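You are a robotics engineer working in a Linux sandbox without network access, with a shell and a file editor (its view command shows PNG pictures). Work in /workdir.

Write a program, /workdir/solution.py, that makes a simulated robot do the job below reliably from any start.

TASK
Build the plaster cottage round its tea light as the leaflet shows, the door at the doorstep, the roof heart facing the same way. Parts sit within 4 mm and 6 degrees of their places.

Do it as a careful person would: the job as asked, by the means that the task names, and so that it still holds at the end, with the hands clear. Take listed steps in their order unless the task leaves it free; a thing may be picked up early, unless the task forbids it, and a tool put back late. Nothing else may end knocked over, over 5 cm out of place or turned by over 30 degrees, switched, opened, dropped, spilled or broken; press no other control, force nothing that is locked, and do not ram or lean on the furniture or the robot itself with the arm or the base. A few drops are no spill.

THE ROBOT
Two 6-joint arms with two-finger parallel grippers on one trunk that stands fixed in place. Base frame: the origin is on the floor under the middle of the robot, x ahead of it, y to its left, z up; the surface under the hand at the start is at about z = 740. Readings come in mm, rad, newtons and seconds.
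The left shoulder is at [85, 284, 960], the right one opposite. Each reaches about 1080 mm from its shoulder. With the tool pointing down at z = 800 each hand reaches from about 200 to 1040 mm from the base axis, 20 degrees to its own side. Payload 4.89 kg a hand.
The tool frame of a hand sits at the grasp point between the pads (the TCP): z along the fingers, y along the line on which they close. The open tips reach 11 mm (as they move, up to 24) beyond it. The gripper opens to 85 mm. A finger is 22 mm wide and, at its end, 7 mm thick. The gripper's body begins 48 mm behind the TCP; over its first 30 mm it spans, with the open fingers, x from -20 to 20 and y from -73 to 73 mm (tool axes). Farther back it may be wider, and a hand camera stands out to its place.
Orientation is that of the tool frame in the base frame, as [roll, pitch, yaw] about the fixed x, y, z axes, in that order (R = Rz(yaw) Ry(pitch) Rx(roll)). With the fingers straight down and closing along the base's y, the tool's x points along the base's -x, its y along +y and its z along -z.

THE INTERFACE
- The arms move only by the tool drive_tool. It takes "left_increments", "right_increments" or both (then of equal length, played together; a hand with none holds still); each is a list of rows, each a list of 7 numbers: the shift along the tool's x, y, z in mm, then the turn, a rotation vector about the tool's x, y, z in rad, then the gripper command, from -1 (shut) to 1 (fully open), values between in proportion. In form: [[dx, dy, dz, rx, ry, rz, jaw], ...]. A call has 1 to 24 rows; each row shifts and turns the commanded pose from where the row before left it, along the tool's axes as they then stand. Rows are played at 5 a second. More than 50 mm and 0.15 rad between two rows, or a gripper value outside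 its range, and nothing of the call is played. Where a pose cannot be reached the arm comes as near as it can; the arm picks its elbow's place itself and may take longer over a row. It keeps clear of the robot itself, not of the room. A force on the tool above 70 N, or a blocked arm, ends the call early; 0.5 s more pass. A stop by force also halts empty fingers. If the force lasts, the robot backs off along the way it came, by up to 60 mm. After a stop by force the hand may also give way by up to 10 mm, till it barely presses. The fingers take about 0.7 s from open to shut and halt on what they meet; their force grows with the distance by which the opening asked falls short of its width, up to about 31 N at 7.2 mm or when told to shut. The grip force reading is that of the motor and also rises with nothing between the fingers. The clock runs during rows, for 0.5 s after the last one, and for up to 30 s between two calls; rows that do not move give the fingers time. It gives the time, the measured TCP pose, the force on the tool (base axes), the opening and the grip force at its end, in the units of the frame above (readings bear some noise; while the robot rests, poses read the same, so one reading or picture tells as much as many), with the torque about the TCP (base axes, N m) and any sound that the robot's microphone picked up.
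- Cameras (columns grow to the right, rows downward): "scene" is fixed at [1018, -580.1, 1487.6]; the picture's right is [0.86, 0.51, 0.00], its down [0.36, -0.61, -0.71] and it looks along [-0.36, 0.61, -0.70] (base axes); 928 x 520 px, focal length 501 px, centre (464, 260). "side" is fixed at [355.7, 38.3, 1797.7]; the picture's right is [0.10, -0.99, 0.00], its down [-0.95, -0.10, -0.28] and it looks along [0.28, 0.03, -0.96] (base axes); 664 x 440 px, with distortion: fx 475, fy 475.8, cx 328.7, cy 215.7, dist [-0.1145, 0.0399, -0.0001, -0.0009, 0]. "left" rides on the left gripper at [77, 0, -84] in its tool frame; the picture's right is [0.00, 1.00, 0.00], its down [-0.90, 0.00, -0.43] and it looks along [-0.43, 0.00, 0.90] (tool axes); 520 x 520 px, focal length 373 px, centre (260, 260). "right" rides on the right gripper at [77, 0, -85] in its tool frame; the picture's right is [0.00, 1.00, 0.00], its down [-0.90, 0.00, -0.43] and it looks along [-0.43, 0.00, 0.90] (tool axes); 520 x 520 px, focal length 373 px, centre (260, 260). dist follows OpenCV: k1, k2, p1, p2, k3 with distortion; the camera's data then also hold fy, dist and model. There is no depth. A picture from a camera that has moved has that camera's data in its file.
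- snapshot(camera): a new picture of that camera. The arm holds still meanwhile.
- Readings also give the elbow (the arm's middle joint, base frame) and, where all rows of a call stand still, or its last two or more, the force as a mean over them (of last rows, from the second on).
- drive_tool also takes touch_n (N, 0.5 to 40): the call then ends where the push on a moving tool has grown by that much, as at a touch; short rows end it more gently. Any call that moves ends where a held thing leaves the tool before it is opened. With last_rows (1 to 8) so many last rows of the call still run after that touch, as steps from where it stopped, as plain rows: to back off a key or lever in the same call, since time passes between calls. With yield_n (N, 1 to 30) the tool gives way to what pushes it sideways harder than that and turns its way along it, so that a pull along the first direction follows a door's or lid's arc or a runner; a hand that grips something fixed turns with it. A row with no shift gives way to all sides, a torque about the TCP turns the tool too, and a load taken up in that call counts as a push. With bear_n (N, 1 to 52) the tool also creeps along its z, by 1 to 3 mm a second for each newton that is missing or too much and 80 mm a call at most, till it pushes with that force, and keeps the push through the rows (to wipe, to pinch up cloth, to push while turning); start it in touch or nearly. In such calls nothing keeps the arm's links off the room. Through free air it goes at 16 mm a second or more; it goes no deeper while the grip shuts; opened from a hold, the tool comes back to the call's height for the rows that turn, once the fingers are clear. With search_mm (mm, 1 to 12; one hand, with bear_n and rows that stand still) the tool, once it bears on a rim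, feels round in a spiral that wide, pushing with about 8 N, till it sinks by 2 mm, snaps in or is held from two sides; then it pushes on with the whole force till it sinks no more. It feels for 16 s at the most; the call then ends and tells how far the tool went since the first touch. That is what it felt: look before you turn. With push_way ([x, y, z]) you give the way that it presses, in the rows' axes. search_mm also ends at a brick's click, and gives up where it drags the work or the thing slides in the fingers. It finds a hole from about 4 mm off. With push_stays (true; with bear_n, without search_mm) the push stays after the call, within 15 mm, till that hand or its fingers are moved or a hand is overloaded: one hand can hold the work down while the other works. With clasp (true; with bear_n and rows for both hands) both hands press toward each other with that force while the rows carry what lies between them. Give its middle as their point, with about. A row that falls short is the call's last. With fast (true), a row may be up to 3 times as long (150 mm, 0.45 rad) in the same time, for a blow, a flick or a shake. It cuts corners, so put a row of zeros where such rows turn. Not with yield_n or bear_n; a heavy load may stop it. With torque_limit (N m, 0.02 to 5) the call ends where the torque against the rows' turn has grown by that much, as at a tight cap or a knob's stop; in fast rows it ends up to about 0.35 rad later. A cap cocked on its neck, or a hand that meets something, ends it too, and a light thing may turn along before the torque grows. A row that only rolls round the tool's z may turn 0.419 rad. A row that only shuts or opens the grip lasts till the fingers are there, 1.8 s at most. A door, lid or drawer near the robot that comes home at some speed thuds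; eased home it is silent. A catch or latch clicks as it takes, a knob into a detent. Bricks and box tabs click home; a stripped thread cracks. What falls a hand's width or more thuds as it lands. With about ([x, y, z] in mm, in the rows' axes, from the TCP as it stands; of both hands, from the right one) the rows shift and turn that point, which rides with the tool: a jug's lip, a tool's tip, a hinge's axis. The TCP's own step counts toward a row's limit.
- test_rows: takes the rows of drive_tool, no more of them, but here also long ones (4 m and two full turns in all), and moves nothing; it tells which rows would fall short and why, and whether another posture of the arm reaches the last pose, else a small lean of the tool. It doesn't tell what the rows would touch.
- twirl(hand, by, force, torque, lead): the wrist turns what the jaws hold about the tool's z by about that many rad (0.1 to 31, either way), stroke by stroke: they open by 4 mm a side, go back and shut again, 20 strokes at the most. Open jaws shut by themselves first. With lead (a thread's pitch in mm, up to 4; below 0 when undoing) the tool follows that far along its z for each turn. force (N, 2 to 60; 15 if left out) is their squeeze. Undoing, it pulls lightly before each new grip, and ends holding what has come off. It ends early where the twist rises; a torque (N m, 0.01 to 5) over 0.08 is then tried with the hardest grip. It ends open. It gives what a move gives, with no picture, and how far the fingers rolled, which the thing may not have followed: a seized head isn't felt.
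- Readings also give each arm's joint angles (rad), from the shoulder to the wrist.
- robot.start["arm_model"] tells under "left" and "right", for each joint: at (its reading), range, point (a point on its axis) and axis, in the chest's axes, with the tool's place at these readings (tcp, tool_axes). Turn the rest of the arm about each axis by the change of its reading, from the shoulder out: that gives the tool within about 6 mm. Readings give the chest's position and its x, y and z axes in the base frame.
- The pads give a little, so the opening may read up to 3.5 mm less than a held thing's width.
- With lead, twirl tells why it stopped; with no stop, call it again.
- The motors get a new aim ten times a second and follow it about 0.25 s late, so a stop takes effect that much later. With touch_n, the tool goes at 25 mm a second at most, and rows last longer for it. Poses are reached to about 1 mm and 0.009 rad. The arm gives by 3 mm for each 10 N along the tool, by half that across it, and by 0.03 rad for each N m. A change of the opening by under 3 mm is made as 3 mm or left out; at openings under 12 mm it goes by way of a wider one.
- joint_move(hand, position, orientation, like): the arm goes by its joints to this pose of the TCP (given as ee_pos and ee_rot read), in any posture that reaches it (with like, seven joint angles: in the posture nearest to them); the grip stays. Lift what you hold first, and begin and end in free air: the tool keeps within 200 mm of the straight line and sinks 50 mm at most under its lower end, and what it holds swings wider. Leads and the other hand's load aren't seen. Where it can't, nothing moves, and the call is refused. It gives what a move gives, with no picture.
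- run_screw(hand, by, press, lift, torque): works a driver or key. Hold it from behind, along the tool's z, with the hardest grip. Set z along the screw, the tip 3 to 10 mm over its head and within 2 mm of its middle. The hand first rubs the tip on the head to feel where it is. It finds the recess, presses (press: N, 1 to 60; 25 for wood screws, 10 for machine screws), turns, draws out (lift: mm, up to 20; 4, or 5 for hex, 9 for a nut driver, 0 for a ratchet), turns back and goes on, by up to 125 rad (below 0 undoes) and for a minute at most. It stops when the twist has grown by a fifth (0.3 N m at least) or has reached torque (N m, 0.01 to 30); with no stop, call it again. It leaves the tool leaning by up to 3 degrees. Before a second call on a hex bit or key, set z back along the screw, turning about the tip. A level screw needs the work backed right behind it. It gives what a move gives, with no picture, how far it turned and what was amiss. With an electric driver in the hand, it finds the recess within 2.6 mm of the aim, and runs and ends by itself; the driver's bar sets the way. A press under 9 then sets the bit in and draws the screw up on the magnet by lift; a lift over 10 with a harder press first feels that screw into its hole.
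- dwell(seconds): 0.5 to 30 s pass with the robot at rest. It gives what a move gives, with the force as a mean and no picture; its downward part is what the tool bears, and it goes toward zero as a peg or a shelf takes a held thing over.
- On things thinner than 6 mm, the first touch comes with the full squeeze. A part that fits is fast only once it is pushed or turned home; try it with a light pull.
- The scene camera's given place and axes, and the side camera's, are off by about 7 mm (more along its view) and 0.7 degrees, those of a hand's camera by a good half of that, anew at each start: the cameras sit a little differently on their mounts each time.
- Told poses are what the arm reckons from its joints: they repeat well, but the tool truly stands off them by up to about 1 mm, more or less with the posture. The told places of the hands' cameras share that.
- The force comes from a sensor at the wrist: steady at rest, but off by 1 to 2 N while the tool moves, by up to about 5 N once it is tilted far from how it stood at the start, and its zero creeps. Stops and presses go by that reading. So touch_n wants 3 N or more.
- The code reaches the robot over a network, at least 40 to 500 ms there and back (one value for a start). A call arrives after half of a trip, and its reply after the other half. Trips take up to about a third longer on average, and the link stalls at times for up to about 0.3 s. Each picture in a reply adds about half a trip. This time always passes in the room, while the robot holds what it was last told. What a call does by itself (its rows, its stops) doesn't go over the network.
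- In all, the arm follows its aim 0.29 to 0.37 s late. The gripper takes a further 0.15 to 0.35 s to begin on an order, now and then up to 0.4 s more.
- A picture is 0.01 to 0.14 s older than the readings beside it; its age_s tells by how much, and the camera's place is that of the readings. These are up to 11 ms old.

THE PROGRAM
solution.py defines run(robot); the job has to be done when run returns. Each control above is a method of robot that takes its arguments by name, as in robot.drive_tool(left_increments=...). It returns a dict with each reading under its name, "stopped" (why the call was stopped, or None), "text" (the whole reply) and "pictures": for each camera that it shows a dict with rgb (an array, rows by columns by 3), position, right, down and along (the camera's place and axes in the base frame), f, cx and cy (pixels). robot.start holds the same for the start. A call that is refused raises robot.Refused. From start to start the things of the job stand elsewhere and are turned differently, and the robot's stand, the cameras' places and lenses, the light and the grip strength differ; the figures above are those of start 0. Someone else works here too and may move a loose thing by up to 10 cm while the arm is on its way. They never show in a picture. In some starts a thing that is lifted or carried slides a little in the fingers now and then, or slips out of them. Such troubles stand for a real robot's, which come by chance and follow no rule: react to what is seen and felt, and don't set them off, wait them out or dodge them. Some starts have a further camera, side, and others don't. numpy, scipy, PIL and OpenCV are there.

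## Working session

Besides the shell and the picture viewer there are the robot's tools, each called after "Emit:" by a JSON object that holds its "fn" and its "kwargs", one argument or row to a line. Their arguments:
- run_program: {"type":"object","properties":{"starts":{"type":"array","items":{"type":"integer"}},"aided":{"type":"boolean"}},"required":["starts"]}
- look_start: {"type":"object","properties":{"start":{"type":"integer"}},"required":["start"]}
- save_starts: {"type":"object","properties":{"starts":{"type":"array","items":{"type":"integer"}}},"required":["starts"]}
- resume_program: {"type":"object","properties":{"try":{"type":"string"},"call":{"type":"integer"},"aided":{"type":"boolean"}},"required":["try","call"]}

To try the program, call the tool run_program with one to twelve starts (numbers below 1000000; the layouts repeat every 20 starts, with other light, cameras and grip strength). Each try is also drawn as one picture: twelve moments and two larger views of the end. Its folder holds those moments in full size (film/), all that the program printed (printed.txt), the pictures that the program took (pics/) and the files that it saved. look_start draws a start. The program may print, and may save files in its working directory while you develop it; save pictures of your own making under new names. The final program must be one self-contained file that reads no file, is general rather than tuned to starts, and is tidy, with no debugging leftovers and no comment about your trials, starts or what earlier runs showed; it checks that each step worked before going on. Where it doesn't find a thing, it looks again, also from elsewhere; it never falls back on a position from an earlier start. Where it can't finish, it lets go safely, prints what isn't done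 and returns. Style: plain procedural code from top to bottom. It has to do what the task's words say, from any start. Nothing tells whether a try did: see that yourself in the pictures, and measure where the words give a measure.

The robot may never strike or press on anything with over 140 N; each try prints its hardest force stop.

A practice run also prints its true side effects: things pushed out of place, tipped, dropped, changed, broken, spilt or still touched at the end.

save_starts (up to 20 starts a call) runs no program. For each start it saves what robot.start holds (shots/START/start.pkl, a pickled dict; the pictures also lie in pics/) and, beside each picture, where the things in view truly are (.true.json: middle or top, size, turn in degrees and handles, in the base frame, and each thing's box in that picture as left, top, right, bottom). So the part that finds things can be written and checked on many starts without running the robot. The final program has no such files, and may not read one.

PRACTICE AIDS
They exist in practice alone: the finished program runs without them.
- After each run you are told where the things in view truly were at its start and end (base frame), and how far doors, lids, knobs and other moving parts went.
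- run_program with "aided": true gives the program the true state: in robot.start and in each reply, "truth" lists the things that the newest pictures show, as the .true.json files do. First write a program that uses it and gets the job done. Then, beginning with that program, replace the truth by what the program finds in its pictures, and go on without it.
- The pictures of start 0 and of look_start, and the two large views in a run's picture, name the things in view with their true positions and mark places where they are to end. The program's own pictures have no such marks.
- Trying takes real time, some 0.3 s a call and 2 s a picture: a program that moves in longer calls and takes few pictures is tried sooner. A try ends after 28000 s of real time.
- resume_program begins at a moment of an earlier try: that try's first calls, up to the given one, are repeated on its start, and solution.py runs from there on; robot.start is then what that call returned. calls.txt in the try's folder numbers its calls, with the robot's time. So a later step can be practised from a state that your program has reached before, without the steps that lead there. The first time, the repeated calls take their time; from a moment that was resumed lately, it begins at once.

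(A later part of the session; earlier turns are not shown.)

```bash
cd /workdir; cat src/1_geometry.py src/2_vision.py
```

```text
"""Builds the plaster cottage round its tea light.

Every thing on the table is known by its shape. The hand cameras find the things by fitting
the edges of those shapes to their pictures. Each part is looked at before it is gripped,
measured again in the fingers above its place, eased home by feel and checked afterwards.
Lengths are in mm, angles in degrees, poses are 4 x 4 matrices.
"""
import collections
import functools
import itertools

import cv2
import numpy as np
from scipy import ndimage
from scipy.optimize import least_squares
from scipy.spatial import ConvexHull
from scipy.spatial.transform import Rotation

HANDS = ("left", "right")
TABLE = 740.0


# ---------------------------------------------------------------- poses

def shift(x=0.0, y=0.0, z=0.0):
    pose = np.eye(4)
    pose[:3, 3] = x, y, z
    return pose


def turn(axis, degrees):
    i, j = {"x": (1, 2), "y": (2, 0), "z": (0, 1)}[axis]
    c, s = np.cos(np.radians(degrees)), np.sin(np.radians(degrees))
    pose = np.eye(4)
    pose[i, i], pose[i, j], pose[j, i], pose[j, j] = c, -s, s, c
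    return pose


def twist(six):
    """The pose of a shift and a rotation vector."""
    pose = shift(*six[:3])
    pose[:3, :3] = Rotation.from_rotvec(six[3:6], degrees=True).as_matrix()
    return pose


def untwist(pose):
    return np.r_[pose[:3, 3], Rotation.from_matrix(pose[:3, :3]).as_rotvec(degrees=True)]


def inverse(pose):
    result = np.eye(4)
    result[:3, :3] = pose[:3, :3].T
    result[:3, 3] = -pose[:3, 3] @ pose[:3, :3]
    return result


def apply(pose, points):
    return np.asarray(points, float) @ pose[:3, :3].T + pose[:3, 3]


def apart(a, b):
    """The distance and the angle between two poses."""
    cosine = (np.sum(a[:3, :3] * b[:3, :3]) - 1) / 2
    return np.linalg.norm(a[:3, 3] - b[:3, 3]), np.degrees(np.arccos(np.clip(cosine, -1, 1)))


def unit(vectors):
    return vectors / (np.linalg.norm(vectors, axis=-1, keepdims=True) + 1e-12)


DOWN = turn("y", 180)


# ---------------------------------------------------------------- shapes

def box(x0, x1, y0, y1, z0, z1):
    return np.array(list(itertools.product((x0, x1), (y0, y1), (z0, z1))), float)


def ring(radius, z=0.0, x=0.0, y=0.0, count=24):
    angles = np.arange(count) * 2 * np.pi / count
    return np.c_[x + radius * np.cos(angles), y + radius * np.sin(angles), np.full(count, z)]


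def lathe(*profile, count=24):
    return np.vstack([ring(radius, z, count=count) for radius, z in profile])


def upright(outline, half):
    """An outline in the x-z plane, extruded to both sides."""
    return np.array([(x, y, z) for x, z in outline for y in (-half, half)], float)


def mirrored(outline):
    return [(-x, z) for x, z in outline[::-1]]


def rounded(half_x, half_y, radius, z0, z1, steps=4):
    arc = np.linspace(0, np.pi / 2, steps + 1)
    corner = np.c_[half_x - radius * (1 - np.cos(arc)), half_y - radius * (1 - np.sin(arc))]
    return np.array([(sx * x, sy * y, z) for x, y in corner for sx in (-1, 1) for sy in (-1, 1) for z in (z0, z1)])


def openings(outline, half):
    """The rims of an opening through a wall, on both of its faces."""
    return [(np.array([(x, side * half, z) for x, z in outline], float), (0, side, 0)) for side in (-1, 1)]


def make_shape(solids, rims=(), spacing=2.5):
    """A union of convex solids, with points along its edges and along the rims of its openings."""
    planes, edges = [], []
    for number, corners in enumerate(solids):
        hull = ConvexHull(corners)
        faces, face_of = np.unique(hull.equations.round(5), axis=0, return_inverse=True)
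        face_of = face_of.ravel()
        planes.append(faces)
        for i, k in itertools.product(range(len(face_of)), range(3)):
            j = hull.neighbors[i, k]
            if j > i and face_of[i] != face_of[j]:
                a, b = corners[np.delete(hull.simplices[i], k)]
                edges.append((a, b, faces[face_of[i], :3], faces[face_of[j], :3], number))
    for loop, normal in rims:
        edges += [(a, b, normal, normal, -1) for a, b in zip(loop, np.roll(loop, 1, 0))]
    rows = []
    for a, b, first, second, number in edges:
        count = max(1, int(round(np.linalg.norm(b - a) / spacing)))
        rows += [np.r_[a + (b - a) * (k + 0.5) / count, unit(b - a), first, second, number] for k in range(count)]
    rows = np.array(rows)
    corners = np.vstack(solids)
    low, high = corners.min(0), corners.max(0)
    shape = {"planes": np.vstack(planes), "starts": np.cumsum([0] + [len(p) for p in planes[:-1]]),
             "solids": solids, "spacing": spacing, "corners": corners, "middle": (low + high) / 2, "radius": np.linalg.norm(high - low) / 2}
    buried = solid_gaps(shape, rows[:, :3]) < 0.05
    buried &= (rows[:, 12:] != np.arange(len(solids))) & (rows[:, 12:] >= 0)
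    rows = rows[~buried.any(1)]
    shape.update(points=rows[:, :3], tangents=rows[:, 3:6], first=rows[:, 6:9], second=rows[:, 9:12],
                 sharp=(rows[:, 12] < 0) | (np.sum(rows[:, 6:9] * rows[:, 9:12], 1) < 0.75),
                 probes=np.vstack([rows[:, :3], corners]))
    return shape


def joined(pieces):
    """One shape for fitting, made of a list of (shape, pose)."""
    counts = np.cumsum([0] + [len(shape["planes"]) for shape, _ in pieces])
    whole = {"planes": np.vstack([shape["planes"] @ inverse(pose) for shape, pose in pieces]),
             "starts": np.concatenate([shape["starts"] + count for (shape, _), count in zip(pieces, counts)]),
             "points": np.vstack([apply(pose, shape["points"]) for shape, pose in pieces]),
             "sharp": np.concatenate([shape["sharp"] for shape, _ in pieces])}
    for name in ("tangents", "first", "second"):
        whole[name] = np.vstack([shape[name] @ pose[:3, :3].T for shape, pose in pieces])
    whole["middle"] = whole["points"].mean(0)
    return whole


def solid_gaps(shape, points):
    """How far each point lies outside each solid of the shape (negative inside)."""
    heights = points @ shape["planes"][:, :3].T + shape["planes"][:, 3]
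    return np.maximum.reduceat(heights, shape["starts"], axis=1)


def hides(shape, eye, points, grow):
    """For each point, whether the shape, grown by a margin, stands between it and the eye."""
    a = shape["planes"][:, :3] @ eye + shape["planes"][:, 3] - grow
    b = points @ shape["planes"][:, :3].T + shape["planes"][:, 3] - grow
    crossing = a / (a - b + 1e-12)
    enter = np.where(a > 0, np.where(b > 0, 2.0, crossing), 0.0)
    leave = np.where((a <= 0) & (b > 0), crossing, 1.0)
    return (np.maximum.reduceat(enter, shape["starts"], axis=1)
            < np.minimum.reduceat(leave, shape["starts"], axis=1)).any(1)


def gap(shape, pose, others, limit=25.0):
    """The smallest distance, up to a limit, from a shape to a list of (shape, pose)."""
    middle = apply(pose, shape["middle"])
    for other, other_pose in others:
        if np.linalg.norm(apply(other_pose, other["middle"]) - middle) > shape["radius"] + other["radius"] + limit:
            continue
        relative = inverse(other_pose) @ pose
        for points, target in ((apply(relative, shape["probes"]), other),
                               (apply(inverse(relative), other["probes"]), shape)):
            near = np.all((points > target["corners"].min(0) - limit) & (points < target["corners"].max(0) + limit), 1)
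            if near.any():
                limit = min(limit, solid_gaps(target, points[near]).min())
    return limit


def gable(rims):
    core = [(45, 0), (45, 65.6), (7, 92.1)]
    lug = [(45, 50), (52.2, 55.3), (58.8, 64.6), (52, 69), (48.1, 63.4)]
    wing = [(45, 50), (48.1, 63.4), (45, 65.6)]
    solids = [upright(part, 5) for part in (core + mirrored(core), lug, mirrored(lug), wing, mirrored(wing))]
    return make_shape(solids + [box(-7, 7, -5, 5, 92.1, RIDGE), DOWEL], rims)


def base_shape():
    plate = rounded(72, 78, 20, 0, 20, 5)
    front = np.vstack([plate[plate[:, 1] < 0], box(-72, 72, -58, -50.8, 0, 20)])
    solids = [front, front * (1, -1, 1), box(45.8, 72, -50.8, 50.8, 0, 20), box(-72, -45.8, -50.8, 50.8, 0, 20),
              box(-45.8, 45.8, -50.8, 50.8, 0, FLOOR), box(-34.2, 34.2, -39.2, 39.2, FLOOR, 20),
              DOORSTEP]
    return make_shape(solids, [(ring(20, 20, count=36), (0, 0, 1))], 3.5)


FLOOR, RIDGE = 12.0, 99.1
DOORSTEP = box(-18.8, 18.8, -72, -54, 20, 24.6)
DOWEL = lathe((3, RIDGE), (3, 122.5), (2, 124.5), count=12)
ARCH = [(12 * np.cos(a), 39 + 12 * np.sin(a)) for a in np.linspace(0, np.pi, 9)]
HALF_WINDOW = [(0, 28), (8, 33), (16, 42), (20, 51), (18, 58), (13, 61.5), (7, 61), (0, 56)]
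HALF_HEART = [(0, 17.3), (7.2, 21.6), (14.3, 29.9), (17.4, 36.4), (17.9, 40.8), (16.4, 44.9), (13.6, 47.4),
              (10.3, 47.9), (6.2, 46.4), (0, 42.9)]
PANES = [[(x, z), (x + 12, z), (x + 12, z + 12), (x, z + 12)] for x in (-14.5, 2.5) for z in (22.5, 39.5)]
SHAPES = {
    "base": base_shape(),
    "doorstep": make_shape([DOORSTEP]),
    "light": make_shape([lathe((19, 0), (19, 19), (18, 20), count=32),
                         lathe((3.1, 20), (4.6, 26), (3.1, 32), (0.5, 37.8), count=10)]),
    "door wall": gable(openings([(-12, 12), (12, 12)] + ARCH, 5) + openings(ring(7, count=12)[:, :2] + (0, 71), 5)),
    "heart wall": gable(openings(HALF_WINDOW + mirrored(HALF_WINDOW)[1:-1], 5)),
    "side wall": make_shape([box(-39, 39, -5, 5, 0, 64)], [rim for pane in PANES for rim in openings(pane, 5)]),
    "slab": make_shape([box(-14, 14, -38.5, 38.5, 0, 5), box(-23.85, 23.85, -61.8, 61.8, 5, 11.5),
                        upright([(-16.6, 11.5), (7.1, 28.3), (18.7, 11.5)], 10.9)]),
    "beam": make_shape([rounded(14, 62.1, 5, 0, 13, 3)],
                       [(ring(4.2, z, 0, y, 12), (0, 0, z - 1)) for y in (-45, 45) for z in (0, 13)]),
    "heart": make_shape([lathe((11.5, 0), (11.5, 2.8), (8.2, 14), (5.2, 19)),
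                         upright(HALF_HEART, 5.9), upright(mirrored(HALF_HEART), 5.9)], spacing=2),
    "chimney": make_shape([lathe((11, 0), (9.7, 27)), lathe((12, 27), (12, 32.1))], [(ring(7, 32.1), (0, 0, 1))], 2),
    "rack": make_shape([box(-130, 130, -55, 55, 0, 8)] + [box(-130, 130, y, y + 6, 8, 18) for y in (-47, -29, 23, 41)],
                       spacing=6),
    "mould": make_shape([box(-59, 59, -28, 28, 0, 19)], spacing=4),
    "leaflet": make_shape([upright([(-96.5, 0), (-96.5, 3.5), (47, 265), (96.5, 0)], 210.5)], spacing=6),
    "table": make_shape([box(0, 2000, -2000, 2000, -100, 0)], spacing=4000),
}


def fingertip(width):
    """How far the fingertips reach beyond the TCP at an opening."""
    return np.sqrt(57.15 ** 2 - (width / 2 - 5) ** 2) - 32.4


@functools.lru_cache(maxsize=None)
def gripper(width, camera=True):
    """The hand in its tool frame, with or without its camera."""
    half, tip = width / 2, fingertip(width)
    finger = [box(-11, 11, half, half + 7, tip - 37.5, tip), box(-7.5, 7.5, half + 7, half + 13, tip - 37.5, tip - 6),
              np.vstack([box(-18, 18, half, half + 14, tip - 42, tip - 37.5), box(-20, 20, 6, 21, -86, -70)]),
              np.vstack([box(-14, 14, half + 12, half + 31, tip - 52, tip - 42),
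                         box(-14, 14, 40, 64 + width * 0.11, -78, -55)])]
    body = [np.vstack([box(-15, 15, -22, 22, -60, -48), box(-15, 15, -43, 43, -100, -78)]),
            lathe((38, -100), (40, -240), count=12), box(-56, -30, -18, 18, -122, -82)]
    if camera:
        body.append(np.vstack([box(36, 38, -8, 8, -126, -114), box(66, 101, -15, 15, -116, -82)]))
    return make_shape(finger + [part * (1, -1, 1) for part in finger] + body, spacing=6)


# ---------------------------------------------------------------- fitting shapes to pictures

MOUNT = {hand: np.eye(4) for hand in HANDS}
SPREAD = 0.3  # pixels by which blur may move all outlines outward


def camera_pose(view):
    return view["camera"] @ MOUNT[view["hand"]]


def project(view, points):
    """Pixels of points that are given in the camera's frame."""
    return points[..., :2] / np.maximum(points[..., 2:], 1.0) * view["f"] + view["centre"]


def visible_edges(shape, seat, view, others):
    """Indices and weights of the edge points that the view shows of a shape standing at seat."""
    camera = camera_pose(view)
    eye = apply(inverse(seat), camera[:3, 3])
    towards = unit(eye - shape["points"])
    first, second = np.sum(shape["first"] * towards, 1), np.sum(shape["second"] * towards, 1)
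    outline = first * second < 0
    points = apply(inverse(camera) @ seat, shape["points"])
    pixels = project(view, points)
    inside = (points[:, 2] > 30) & np.all((pixels > 4) & (pixels < np.array(view["image"].shape[1::-1]) - 5), 1)
    index = np.nonzero(inside & (outline | (shape["sharp"] & (first > 0) & (first + second > 0.3))))[0]
    blockers = [(shape, seat, -0.15), (gripper(round(view["width"]), False), view["tool"], 1.0)]
    blockers += [(other, pose, 0.6) for other, pose in others]
    for other, pose, grow in blockers:
        if len(index):
            local = apply(inverse(pose) @ seat, shape["points"][index])
            index = index[~hides(other, apply(inverse(pose), camera[:3, 3]), local, grow)]
    foreshortening = np.linalg.norm(np.cross(shape["tangents"], towards), axis=1)
    return index, (np.where(outline, 1.0, 0.5) * foreshortening)[index]


def edge_peaks(view, pixels, normals, span):
    """The strongest picture edges across each pixel: their offsets along the normal and their strengths."""
    offsets = np.arange(-span - 1, span + 1.1, 0.5)
    profile = 0
    for sideways in (-1.2, 0, 1.2):
        line = (pixels + sideways * normals[:, ::-1] * (1, -1))[:, None] + offsets[:, None] * normals[:, None]
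        profile = profile + cv2.remap(view["image"], line.astype(np.float32), None, cv2.INTER_LINEAR,
                                      borderMode=cv2.BORDER_REPLICATE)
    slope = np.linalg.norm(ndimage.gaussian_filter1d(profile / 3, 1.2, axis=1, order=1), axis=2) * 2 / np.sqrt(3)
    before, here, after = slope[:, :-2], slope[:, 1:-1], slope[:, 2:]
    strength = np.where((here > before) & (here >= after) & (here > 2), here / (here + 8), 0)
    where = offsets[1:-1] + np.clip(0.25 * (after - before) / (2 * here - before - after + 1e-6), -0.25, 0.25)
    best = np.argsort(-strength, axis=1)[:, :3 + span // 4]
    return np.take_along_axis(where, best, 1), np.take_along_axis(strength, best, 1)


def edge_motion(shape, index, view, seat, frame):
    """Pixels and normals of edge points, and how they move with the part's six freedoms and with blur."""
    to_camera = inverse(camera_pose(view))
    points = apply(to_camera @ seat, shape["points"][index])
    tangents = shape["tangents"][index] @ (to_camera @ seat)[:3, :3].T
    slant = points[:, :2] / points[:, 2:]
    normals = unit((tangents[:, :2] - slant * tangents[:, 2:])[:, ::-1] * (1, -1))
    pull = np.c_[normals, -np.sum(normals * slant, 1)] * view["f"] / points[:, 2:]
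    axes, pivot = (to_camera @ frame)[:3, :3], (to_camera @ frame)[:3, 3]
    outward = np.sum((shape["first"] + shape["second"])[index] @ (to_camera @ seat)[:3, :3].T * unit(pull), 1)
    return project(view, points), normals, np.c_[pull @ axes, np.radians(np.cross(points - pivot, pull)) @ axes,
                                                 np.clip(2 * outward, -1, 1)]


def settle(motion, where, strength, weights, step, prior, widths):
    """Pulls the edge points onto the picture edges near them; gives the step and each point's agreement."""
    for width in widths:
        share = strength * np.exp(-0.5 * ((where - (motion @ step)[:, None]) / width) ** 2)
        total = share.sum(1) + 1e-9
        pull = 0.4 * weights * total / (total + 0.15)
        step = np.linalg.solve(motion.T @ (motion * pull[:, None]) + np.eye(len(step)),
                               motion.T @ (pull * (share * where).sum(1) / total) - prior)
    return step, np.max(strength * np.exp(-0.5 * (where - (motion @ step)[:, None]) ** 2), axis=1)


def search(motion, where, strength, weights, span):
    """Tries steps at random over the allowed range; gives the one that puts most points on edges."""
    some = np.linspace(0, len(motion) - 1, min(len(motion), 350)).astype(int)
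    motion, where, strength, weights = motion[some], where[some], strength[some], weights[some]
    width = max(1.2, span / 12)
    offsets = np.arange(-span - 1, span + 2)
    table = np.max(strength[:, None] * np.exp(-0.5 * ((offsets[:, None] - where[:, None]) / width) ** 2), axis=2)
    steps = np.random.default_rng(0).uniform(-2, 2, (2500, motion.shape[1]))
    steps[:500] *= np.linspace(0, 0.5, 500)[:, None]
    columns = np.clip(np.rint(steps @ motion.T).astype(int) + span + 1, 0, len(offsets) - 1)
    scores = table[np.arange(len(motion)), columns] @ weights
    tried = [settle(motion, where, strength, weights, step, 0, (width, width, 1.2, 0.8))
             for step in steps[np.argsort(-scores)[:8]]]
    return max(tried, key=lambda t: t[1] @ weights - 0.25 * t[0] @ t[0])[0]


def fit(shape, pose, sigma, views, others=(), frame=None, wide=True):
    """Fits a shape to the edges in the views; gives its pose and the share of its edges that were seen.

    sigma tells how far the pose may be off along and about the axes of frame (by default,
    level axes at the shape's middle).
    """
    sigma = np.r_[sigma, SPREAD]
    free = sigma > 0
    frame = shift(*apply(pose, shape["middle"])) if frame is None else frame
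    local, change, support = inverse(frame) @ pose, np.zeros(7), 0.0
    for passage in range(3 if wide else 2):
        seen, moved = [], frame @ twist(change)
        for view in views:
            index, weights = visible_edges(shape, moved @ local, view, others)
            if len(index):
                seen.append((view, weights, *edge_motion(shape, index, view, moved @ local, moved)))
        if sum(len(s[1]) for s in seen) < 12:
            return pose, 0.0
        weights = np.concatenate([s[1] for s in seen])
        motion = np.vstack([s[4] for s in seen])[:, free] * sigma[free]
        searching = wide and passage == 0
        span = int(np.clip(2.5 * np.percentile(np.linalg.norm(motion, axis=1), 90), 4, 48)) if searching else 4
        where, strength = map(np.vstack, zip(*[edge_peaks(s[0], s[2], s[3], span) for s in seen]))
        where -= np.concatenate([s[4][:, 6:] for s in seen]) * change[6]
        step = search(motion, where, strength, weights, span) if searching else np.zeros(free.sum())
        step, agreement = settle(motion, where, strength, weights, step, change[free] / sigma[free],
                                 (1.5, 1.2, 1.0, 0.7, 0.7))
        change[free] += step * sigma[free]
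        support = np.clip(agreement / 0.3 - 0.5, 0, 1) @ weights / weights.sum()
    return twist(untwist(frame @ twist(change) @ local)), support
```

```bash
cd /workdir; cat src/3_arm.py src/4_find.py
```

```text
# ---------------------------------------------------------------- the arms

STATE = {}
JAW, PIVOT, LENS, HELD = {}, {}, {}, {}
THINGS = []
OPENING, RELEASE, SQUEEZE = 16, 9, 2.6  # the jaws against a part's width: before, after and during a grip
PARKED = {"left": shift(360, 400, 1100) @ DOWN, "right": shift(360, -400, 1100) @ DOWN}
CELL, GRID_CORNER, GRID_SIZE = 3.0, np.array([300.0, -660.0]), (300, 460)
LAYERS = np.r_[np.arange(3, 64, 6), 80, 100, 130, 160, 200, 240, 280]


def other_hand(hand):
    return HANDS[1 - HANDS.index(hand)]


def reading(hand, name):
    return np.array(STATE["reading"][f"{hand}_{name}"], float)


def tool_pose(hand):
    pose = shift(*reading(hand, "ee_pos"))
    pose[:3, :3] = Rotation.from_euler("xyz", reading(hand, "ee_rot")).as_matrix()
    return pose


def told_camera(picture):
    pose = shift(*picture["position"])
    pose[:3, :3] = Rotation.from_matrix(np.c_[picture["right"], picture["down"], picture["along"]]).as_matrix()
    return pose


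def take_view(hand):
    picture = STATE["robot"].snapshot(camera=hand)["pictures"][hand]
    return {"hand": hand, "image": np.asarray(picture["rgb"], np.float32), "f": picture["f"],
            "centre": np.array([picture["cx"], picture["cy"]]) - 0.5, "tool": tool_pose(hand),
            "camera": tool_pose(hand) @ LENS[hand], "width": float(np.clip(reading(hand, "gripper_width"), 0, 85))}


def posture(hand, pose):
    """How far the arm is stretched at a tool pose, its heading, its wrist's roll and points on its links."""
    side, pointing = (1 if hand == "left" else -1), pose[:3, 2]
    wrist = pose[:3, 3] - 242 * pointing
    x, y, _ = wrist - PIVOT[hand]
    heading = np.arctan2(y, x) + side * np.arcsin(134 / max(np.hypot(x, y), 150))
    across = np.array([-np.sin(heading), np.cos(heading), 0])
    link = unit(np.cross(pointing, across))
    roll = np.arctan2(np.cross(link, pose[:3, 0]) @ pointing, -link @ pose[:3, 0])
    end = wrist - 100 * link + side * 134 * across - PIVOT[hand]
    stretch = np.linalg.norm(end)
    along = min(425, (stretch ** 2 + 425 ** 2 - 392 ** 2) / (2 * stretch))
    elbow = (along * end + np.sqrt(425 ** 2 - along ** 2) * np.cross(end, across)) / stretch
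    joints = np.vstack([wrist - 20 * pointing, wrist - 100 * link, wrist - 100 * link + side * 60 * across,
                        PIVOT[hand] + np.linspace(end, elbow, 6)])
    return stretch, np.degrees(heading), np.degrees(roll), joints


def strain(hand, pose):
    """Zero for an easy pose, growing towards the arm's limits, infinite beyond them."""
    stretch, _, roll, _ = posture(hand, pose)
    if not 230 < stretch < 810 or abs(roll) > 163 or pose[2, 2] > -0.3:
        return np.inf
    return max(0, stretch - 750) / 20 + max(0, abs(roll) - 125) / 20


def known(kind):
    return next((thing for thing in THINGS if thing["kind"] == kind), None)


def middle_of(thing):
    return apply(thing["pose"], SHAPES[thing["kind"]]["middle"])


def forget(thing):
    THINGS[:] = [other for other in THINGS if other is not thing]


def solids(*left_out):
    """Shape and pose of each known thing that is not in a hand."""
    left_out += tuple(hold["thing"] for hold in HELD.values())
    return [(SHAPES[thing["kind"]], thing["pose"]) for thing in THINGS if not any(thing is t for t in left_out)]


def clutter_gap(points):
    """The level distance from points to whatever else stands on or around the table."""
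    if STATE["clutter"] is None:
        return np.inf
    i, j = np.clip(np.rint((points[:, :2] - GRID_CORNER) / CELL).astype(int), 0, np.array(GRID_SIZE) - 1).T
    layer = np.clip(np.searchsorted(LAYERS, points[:, 2] - TABLE - 15), 0, len(LAYERS) - 1)
    return STATE["clutter"][layer, i, j].min()


def room(hand, pose, width, others, hold=None, limit=25.0):
    """The clearance, up to a limit, of the arm, the hand and what it holds, even if that should slide down."""
    others = others + [(SHAPES["table"], shift(z=TABLE))]
    joints = posture(hand, pose)[3]
    limit = min([limit, clutter_gap(joints) - 50]
                + [solid_gaps(shape, apply(inverse(seat), joints)).min() - 55 for shape, seat in others])
    others = others + [(gripper(85), PARKED[other_hand(hand)])]
    bodies = [(gripper(round(min(width, 85))), pose)]
    if hold:
        bodies += [(hold["shape"], shift(z=-sag) @ pose @ hold["pose"]) for sag in (hold["sag"], 0)]
    for shape, seat in bodies:
        limit = gap(shape, seat, others, min(limit, clutter_gap(apply(seat, shape["probes"]))))
    return limit


def between(hand, start, goal, step):
    """Poses from start to goal, at most a step apart, that keep the wrist within its range."""
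    ends = []
    for pose in (start, goal):
        _, heading, roll, _ = posture(hand, pose)
        *_, z, w = Rotation.from_matrix((pose @ DOWN)[:3, :3]).as_quat()
        yaw = heading + roll + (np.degrees(2 * np.arctan2(z, w)) - heading - roll + 180) % 360 - 180
        ends.append(np.r_[pose[:3, 3], yaw, untwist(turn("z", -yaw) @ pose @ DOWN)[3:5]])
    change = ends[1] - ends[0]
    count = np.ceil(max(np.linalg.norm(change[:3]) / step, np.linalg.norm(change[3:]) / min(8.0, step / 3), 1))
    return [shift(*v[:3]) @ turn("z", v[3]) @ twist([0, 0, 0, v[4], v[5], 0]) @ DOWN
            for v in np.linspace(*ends, int(count) + 1)[1:]]


def drive(hand, poses, **options):
    """Plays the way from where the tool is along the poses; tells whether all of it was played."""
    rows = []
    for before, after in zip([tool_pose(hand)] + poses, poses):
        row = untwist(inverse(before) @ after)
        rows.append([float(v) for v in (*row[:3], *np.radians(row[3:]), JAW[hand] / 42.5 - 1)])
    for first in range(0, len(rows), 24):
        try:
            STATE["reading"] = STATE["robot"].drive_tool(**{hand + "_increments": rows[first:first + 24]}, **options)
        except STATE["robot"].Refused as refusal:
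            print("A move was refused:", refusal)
            return False
        if STATE["reading"]["stopped"]:
            note("stopped", hand, STATE["reading"]["stopped"], tool_pose(hand)[:3, 3], reading(hand, "force"))  #DEV
            return False
    return True


def set_jaw(hand, width):
    JAW[hand] = float(np.clip(width, 0, 85))
    drive(hand, [tool_pose(hand)] * 3)


def move(hand, goal, step, **options):
    """A straight move that ends at rest."""
    return drive(hand, between(hand, tool_pose(hand), goal, step) + [goal], **options)


def lifted_way(hand, corners, clearance, margin):
    """The way along the corners, raised just as far as it must be to stay clear; None if that fails."""
    way = corners[:1] + [pose for a, b in zip(corners, corners[1:]) for pose in between(hand, a, b, 22)]
    lifts = []
    for pose in way:
        lifts.append(next((lift for lift in range(0, 320, 15) if clearance(shift(z=lift) @ pose) >= margin), None))
        if lifts[-1] is None:
            return None
    lifts = ndimage.maximum_filter1d(lifts, 3)
    lifts = np.max(lifts - 18 * np.abs(np.subtract.outer(range(len(way)), range(len(way)))), axis=1)
    way = [shift(z=lift) @ pose for lift, pose in zip(lifts, way)]
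    if any(strain(hand, pose) == np.inf for pose in way[1:]) or any(
            clearance(pose) < margin - 4 for pose, lift in zip(way, lifts) if lift):
        return None
    return between(hand, corners[0], way[0], 20) + way + between(hand, way[-1], corners[-1], 15)


def route(hand, start, goal):
    """A clear way between two poses in free air, or None."""
    clearance = functools.partial(room, hand, width=JAW[hand] + SQUEEZE, others=solids(), hold=HELD.get(hand))
    margin = max(2, min(22, clearance(start), clearance(goal)) - 1)
    if clearance(goal) < 0.5:
        return None
    halfway = between(hand, start, goal, 10)
    halfway = halfway[len(halfway) // 2]
    ways = ([], [shift(x=-120) @ halfway], [shift(x=-120, z=20) @ start], [shift(x=-120, z=20) @ goal],
            [shift(x=-200, z=60) @ start, shift(x=-200, z=60) @ goal])
    for via in ways:
        way = lifted_way(hand, [start] + via + [goal], clearance, margin)
        if way:
            return way
    return None


def travel(hand, goal):
    """Takes the hand to a pose in free air, with the other hand out of the way; tells whether it arrived."""
    idle = other_hand(hand)
    for mover, target in ((idle, PARKED[idle]), (hand, goal)):
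        for _ in range(2):
            if max(apart(tool_pose(mover), target)) > 3:
                way = route(mover, tool_pose(mover), target)
                if way is None or not drive(mover, way + [target]):
                    note("no way" if way is None else "way stopped", mover, target[:3, 3])  #DEV
                    return False
    return max(apart(tool_pose(hand), goal)) < 4


def wake(robot):
    """Raises both hands to a safe height and notes how the arms and their cameras are laid out."""
    STATE.update({"robot": robot, "reading": robot.start, "clutter": None, "last seen": []})
    THINGS.clear()
    HELD.clear()
    for hand in HANDS:
        JAW[hand], MOUNT[hand] = 85.0, np.eye(4)
        PIVOT[hand] = np.add(robot.start["chest position"], robot.start["arm_model"][hand]["point"][0])
        LENS[hand] = inverse(tool_pose(hand)) @ told_camera(robot.start["pictures"][hand])
        move(hand, shift(z=TABLE + 360 - tool_pose(hand)[2, 3]) @ tool_pose(hand), 40)


# ---------------------------------------------------------------- finding things

def bare_table(view):
    """One where the view shows the table's teal top, else zero."""
    logs = np.log(cv2.GaussianBlur(view["image"], (0, 0), 0.8) + 6)
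    tint, brightness = logs[..., 1:] - logs[..., :1], logs.mean(2)
    teal = (tint.min(2) > 0.2) & (brightness > 3.9)
    if teal.sum() < 500:
        return np.zeros(teal.shape, np.float32)
    typical = np.median(tint[teal], axis=0)
    along, across = (tint @ way / (typical @ typical) for way in (typical, typical[::-1] * (1, -1)))
    bare = (along > 0.55) & (along < 1.3) & (np.abs(across) < 0.14) & (brightness > np.median(brightness[teal]) - 1)
    bare = cv2.morphologyEx(bare.astype(np.float32), cv2.MORPH_OPEN, np.ones((5, 5)))
    return cv2.morphologyEx(bare, cv2.MORPH_CLOSE, np.ones((5, 5)))


def cast(view, picture, corner, cell, size, heights):
    """What a picture shows along the view's line of sight to each cell of a grid (layer, x, y)."""
    camera, grid = camera_pose(view), np.zeros((len(heights), *size, *picture.shape[2:]), np.float32)
    lens = np.c_[np.eye(3)[:, :2] * view["f"], np.r_[view["centre"], 1]] @ inverse(camera)[:3]
    for layer in np.nonzero(heights < camera[2, 3] - 30)[0]:
        cells = np.c_[(0, cell, 0, 0), (cell, 0, 0, 0), (*corner, heights[layer], 1)]
        grid[layer] = cv2.warpPerspective(picture, lens @ cells, size[::-1],
                                          flags=cv2.WARP_INVERSE_MAP | cv2.INTER_LINEAR)
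    return grid


def carve(views):
    """A grid over the table: one where something may be, falling to zero where views see the table through it."""
    return np.exp(-sum(cast(view, bare_table(view), GRID_CORNER, CELL, GRID_SIZE, TABLE + LAYERS)
                       for view in views) ** 2)


SLOTS = [shift(x, y, 8) for x in (-66, 66) for y in (-35, 35)]
TURNS = {"base": 360, "leaflet": 360, "slab": 360, "light": 1, "chimney": 1}


def footprint(kind, pose):
    """The outline on the table of a thing's lowest part."""
    corners = apply(pose, SHAPES[kind]["corners"])
    low = corners[corners[:, 2] < corners[:, 2].min() + 13.5, :2]
    return low[ConvexHull(low).vertices]


def stamp(outline, size):
    """A polygon, given in cells, as a grid of zeros and ones."""
    grid = np.zeros(size, np.uint8)
    return cv2.fillConvexPoly(grid, np.rint(outline[:, ::-1] * 16).astype(np.int32), 1, cv2.LINE_8, 4)


def covered(things, margin):
    """The cells that lie within a margin of these things' footprints."""
    cells = np.zeros(GRID_SIZE, np.uint8)
    for thing in things:
        cells |= stamp((footprint(thing["kind"], thing["pose"]) - GRID_CORNER) / CELL, GRID_SIZE)
    return cv2.distanceTransform(1 - cells, cv2.DIST_L2, 5) <= margin / CELL


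def footprint_matches(kind, rest, floor, count):
    """Poses at which a thing's footprint matches the map of the table best."""
    reach = np.linalg.norm(footprint(kind, rest), axis=1).max()
    half = int(reach / CELL) + 5
    yaws = np.arange(0, TURNS.get(kind, 180), np.clip(300 // reach, 3, 10))
    scores = []
    for yaw in yaws:
        inside = stamp(footprint(kind, turn("z", yaw) @ rest) / CELL + half, (2 * half + 1,) * 2)
        around = cv2.dilate(inside, cv2.getStructuringElement(cv2.MORPH_ELLIPSE, (7, 7))) - inside
        scores.append(cv2.filter2D(floor, -1, inside / inside.sum() - around / around.sum(),
                                   borderType=cv2.BORDER_REPLICATE))
    scores, poses = np.array(scores), []
    best = scores.max(0)
    for _ in range(count):
        i, j = np.unravel_index(best.argmax(), best.shape)
        if best[i, j] < 0.3:
            break
        here = scores[:, i, j] - best[i, j]
        while here.max() > -0.25:
            yaw = yaws[here.argmax()]
            poses.append(shift(*GRID_CORNER + CELL * np.array([i, j]), TABLE) @ turn("z", yaw) @ rest)
            here[np.abs((yaws - yaw + 180) % 360 - 180) < 20] = -1
        cv2.circle(best, (int(j), int(i)), half // 2 + 2, 0, -1)
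    return poses


def clues(view, kind):
    """Three maps of a view: nearness to edges that no known thing explains, background, and all but the hand."""
    grey, things = cv2.GaussianBlur(view["image"].mean(2), (0, 0), 1.0), solids()
    edges = cv2.Canny(*(np.int16(16 * cv2.Sobel(grey, -1, k, 1 - k)) for k in (1, 0)), 200, 400, L2gradient=True)
    for shape, pose in things:
        index, _ = visible_edges(shape, pose, view, [other for other in things if other[1] is not pose])
        for end in (-1, 0, 1):
            points = shape["points"][index] + end * shape["spacing"] / 3 * shape["tangents"][index]
            for pixel in np.rint(project(view, apply(inverse(camera_pose(view)) @ pose, points))).astype(int):
                cv2.circle(edges, pixel.tolist(), 3, 0, -1)
    clear = np.ones(grey.shape, np.float32)
    for corners in gripper(round(view["width"]), False)["solids"][:8]:
        pixels = project(view, apply(inverse(camera_pose(view)) @ view["tool"], corners))
        cv2.fillConvexPoly(clear, cv2.convexHull(np.clip(pixels, -2000, 2000).astype(np.int32)), 0)
    clear = cv2.erode(clear, np.ones((9, 9)))
    red, _, blue = cv2.split(cv2.GaussianBlur(view["image"], (0, 0), 1.5) + 6)
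    background = np.maximum(bare_table(view), (blue < 0.72 * red) & (kind != "light")) * clear
    edges[cv2.erode(background, np.ones((7, 7))) > 0] = 0
    near = np.exp(-0.5 * (cv2.distanceTransform(255 - edges, cv2.DIST_L2, 5) / 2.5) ** 2)
    return np.dstack([(near - cv2.GaussianBlur(near, (0, 0), 12)) * clear, background, clear])


def evidence(kind, views, corner, cell, size):
    """Grids (x, y, z) of how well the views agree on an unexplained edge, and of where no part can be."""
    heights = corner[2] + cell * np.arange(size[2])
    sums = sum(cast(view, clues(view, kind), corner[:2], cell, size[:2], heights) for view in views).transpose(3, 1, 2, 0)
    cells = corner + cell * np.indices(size).transpose(1, 2, 3, 0)
    barred = np.maximum(ndimage.minimum_filter(1 - np.exp(-sums[1] ** 2), 3), cells[..., 2] < TABLE - 2)
    for shape, pose in solids():
        corners = apply(pose, shape["corners"])
        near = np.all((cells > corners.min(0)) & (cells < corners.max(0)), 3)
        barred[near] += solid_gaps(shape, apply(inverse(pose), cells[near])).min(1, initial=0) < -2
    return sums[0] / (sums[2] + 2), barred


def tumbled_matches(kind, near, views, count=8):
    """Poses, in any attitude, at which a part's edges match what the views show round a point."""
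    shape, random, cell, size = SHAPES[kind], np.random.default_rng(0), 2.0, (160, 160, 84)
    corner = np.r_[near[:2] - 160, TABLE - 8]
    edges, barred = evidence(kind, views, corner, cell, size)
    points = (shape["points"][random.permutation(len(shape["points"]))[:120]] - shape["middle"]) / cell

    def scores(grid, places, turns):
        cells = np.rint(points @ turns.as_matrix().transpose(0, 2, 1) + places[:, None]).astype(int)
        return grid.ravel()[np.ravel_multi_index(cells.transpose(2, 0, 1), size, mode="clip")].mean(1)

    seeds = 50000
    turns = (Rotation.from_rotvec(random.normal(0, 0.5, (seeds, 3)) * random.random((seeds, 1)) ** 2)
             * Rotation.from_rotvec(random.uniform(0, 2 * np.pi, (seeds, 1)) * (0, 0, 1))
             * Rotation.create_group("O")[random.integers(24, size=seeds)])
    lowest = (points @ turns.as_matrix()[:, 2].T).min(0)
    places = np.c_[random.normal(80, 24, (seeds, 2)), 4 - lowest + 55 * random.random(seeds) ** 4]
    for blur, kept in ((3.0, 600), (2.0, 400), (1.0, 200), (0.5, 100)):
        grid = ndimage.gaussian_filter(edges - 0.3 * barred, blur)
        best = scores(grid, places, turns)
        chosen = np.argsort(-best)[:kept]
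        best, places, turns = best[chosen], places[chosen], turns[chosen]
        for _ in range(80):
            stride = blur * random.random((kept, 1))
            shifted = places + stride * random.normal(size=(kept, 3))
            turned = Rotation.from_rotvec(stride * random.normal(size=(kept, 3)) * 3 / shape["radius"]) * turns
            tried = scores(grid, shifted, turned)
            better = (tried > best)[:, None]
            best, places = np.maximum(best, tried), np.where(better, shifted, places)
            turns = Rotation.from_quat(np.where(better, turned.as_quat(), turns.as_quat()))
    poses = []
    for k in np.argsort(-best):
        pose = twist(np.r_[corner + cell * places[k], turns[k].as_rotvec(degrees=True)])
        if len(poses) < count and all(max(np.divide(apart(pose, other), (5, 12))) > 1 for other in poses):
            poses.append(pose)
    flips = [np.eye(4)] + [turn(axis, 180) for axis in "xy"]
    return [pose @ flip @ shift(*-shape["middle"]) for pose in poses for flip in flips]


def adopt(guesses, wanted, views, sigma, least):
    """Fits the guesses, each a kind and a pose, and adds the best of the wanted kinds to the known things."""
    others, wanted = solids(), list(wanted)
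    fits = [(kind, *fit(SHAPES[kind], pose, sigma, views, others)) for kind, pose in guesses]
    taken = []
    for kind, pose, support in sorted(fits, key=lambda f: -f[2]):
        middle = apply(pose, SHAPES[kind]["middle"])
        clash = any(solid_gaps(shape, apply(inverse(seat), [middle])).min() < 1 for shape, seat in taken)
        if kind in wanted and support > least and not clash and gap(SHAPES[kind], pose, taken) > -2.5:
            wanted.remove(kind)
            taken.append((SHAPES[kind], pose))
            THINGS.append({"kind": kind, "pose": pose, "support": support})
    return wanted


def find_on_table(wanted, floor, views, least):
    """Looks for the wanted kinds where the table is not yet accounted for; gives those that it missed."""
    floor = np.where(covered(THINGS, 3), 0, floor).astype(np.float32)
    guesses = [(kind, pose) for kind in sorted(set(wanted))
               for pose in footprint_matches(kind, np.eye(4), floor, wanted.count(kind) + 2)]
    return adopt(guesses, wanted, views, (3.5, 3.5, 0, 0, 0, 4), least)


def find_in_rack(wanted, views):
    """Looks for the wanted walls in the rack's slots; gives those that it missed."""
    slots = [known("rack")["pose"] @ slot for slot in SLOTS] if known("rack") else []
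    guesses = [(kind, slot) for kind in sorted(set(wanted)) for slot in slots]
    return adopt(guesses, wanted, views, (3, 3, 0, 0, 0, 2), 0.75)


def map_clutter(full):
    """Notes, layer by layer, how far each cell is from whatever the known things do not account for."""
    free = full[0] < 0.6
    beyond_edge = np.maximum.accumulate(free, axis=0) | ~free.any(0)
    unknown = ndimage.binary_opening(~free & beyond_edge & ~covered(THINGS, 15), np.ones((5, 5)))
    walls = (np.logical_and.accumulate(~free[::-1], axis=0)[::-1] & free.any(0)
             | np.logical_and.accumulate(~free[:, ::-1], axis=1)[:, ::-1] & free.any(1)[:, None])
    columns = np.logical_and.accumulate((full >= 0.6) & unknown & (walls | (LAYERS <= 130)[:, None, None]), axis=0)
    STATE["clutter"] = np.minimum(
        [cv2.distanceTransform(np.uint8(~layer), cv2.DIST_L2, 5) for layer in columns], 200) * CELL


def calibrate(hand, views):
    """Works out how the camera sits on this hand from its views of the cottage base."""
    base, shape, sightings = known("base"), SHAPES["base"], []
    for view in views:
        if view["hand"] == hand and len(visible_edges(shape, base["pose"], view, solids(base))[0]) > 150:
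            pose, support = fit(shape, base["pose"], (5, 5, 3, 0.6, 0.6, 1.5), [view], solids(base))
            pose, support = fit(shape, pose, (3, 3, 3, 2, 2, 2), [view], solids(base), wide=False)
            points = shape["points"][visible_edges(shape, pose, view, solids(base))[0][::8]]
            if support > 0.65:
                sightings.append((view, points, project(view, apply(inverse(camera_pose(view)) @ pose, points))))

    def misfit(values):
        seat = base["pose"] @ shift(*values[6:8]) @ turn("z", values[8])
        errors = [(project(view, apply(inverse(view["camera"] @ twist(values)) @ seat, points)) - pixels).ravel()
                  for view, points, pixels in sightings]
        return np.concatenate(errors + [values / (4, 4, 4, 0.4, 0.4, 0.4, 20, 20, 5)])

    result = least_squares(misfit, np.zeros(9), loss="soft_l1")
    note("calibrate", hand, len(sightings), result.x, np.std(result.fun))  #DEV
    MOUNT[hand] = twist(result.x)
    base["pose"] = base["pose"] @ shift(*result.x[6:8]) @ turn("z", result.x[8])
    return len(sightings)
```

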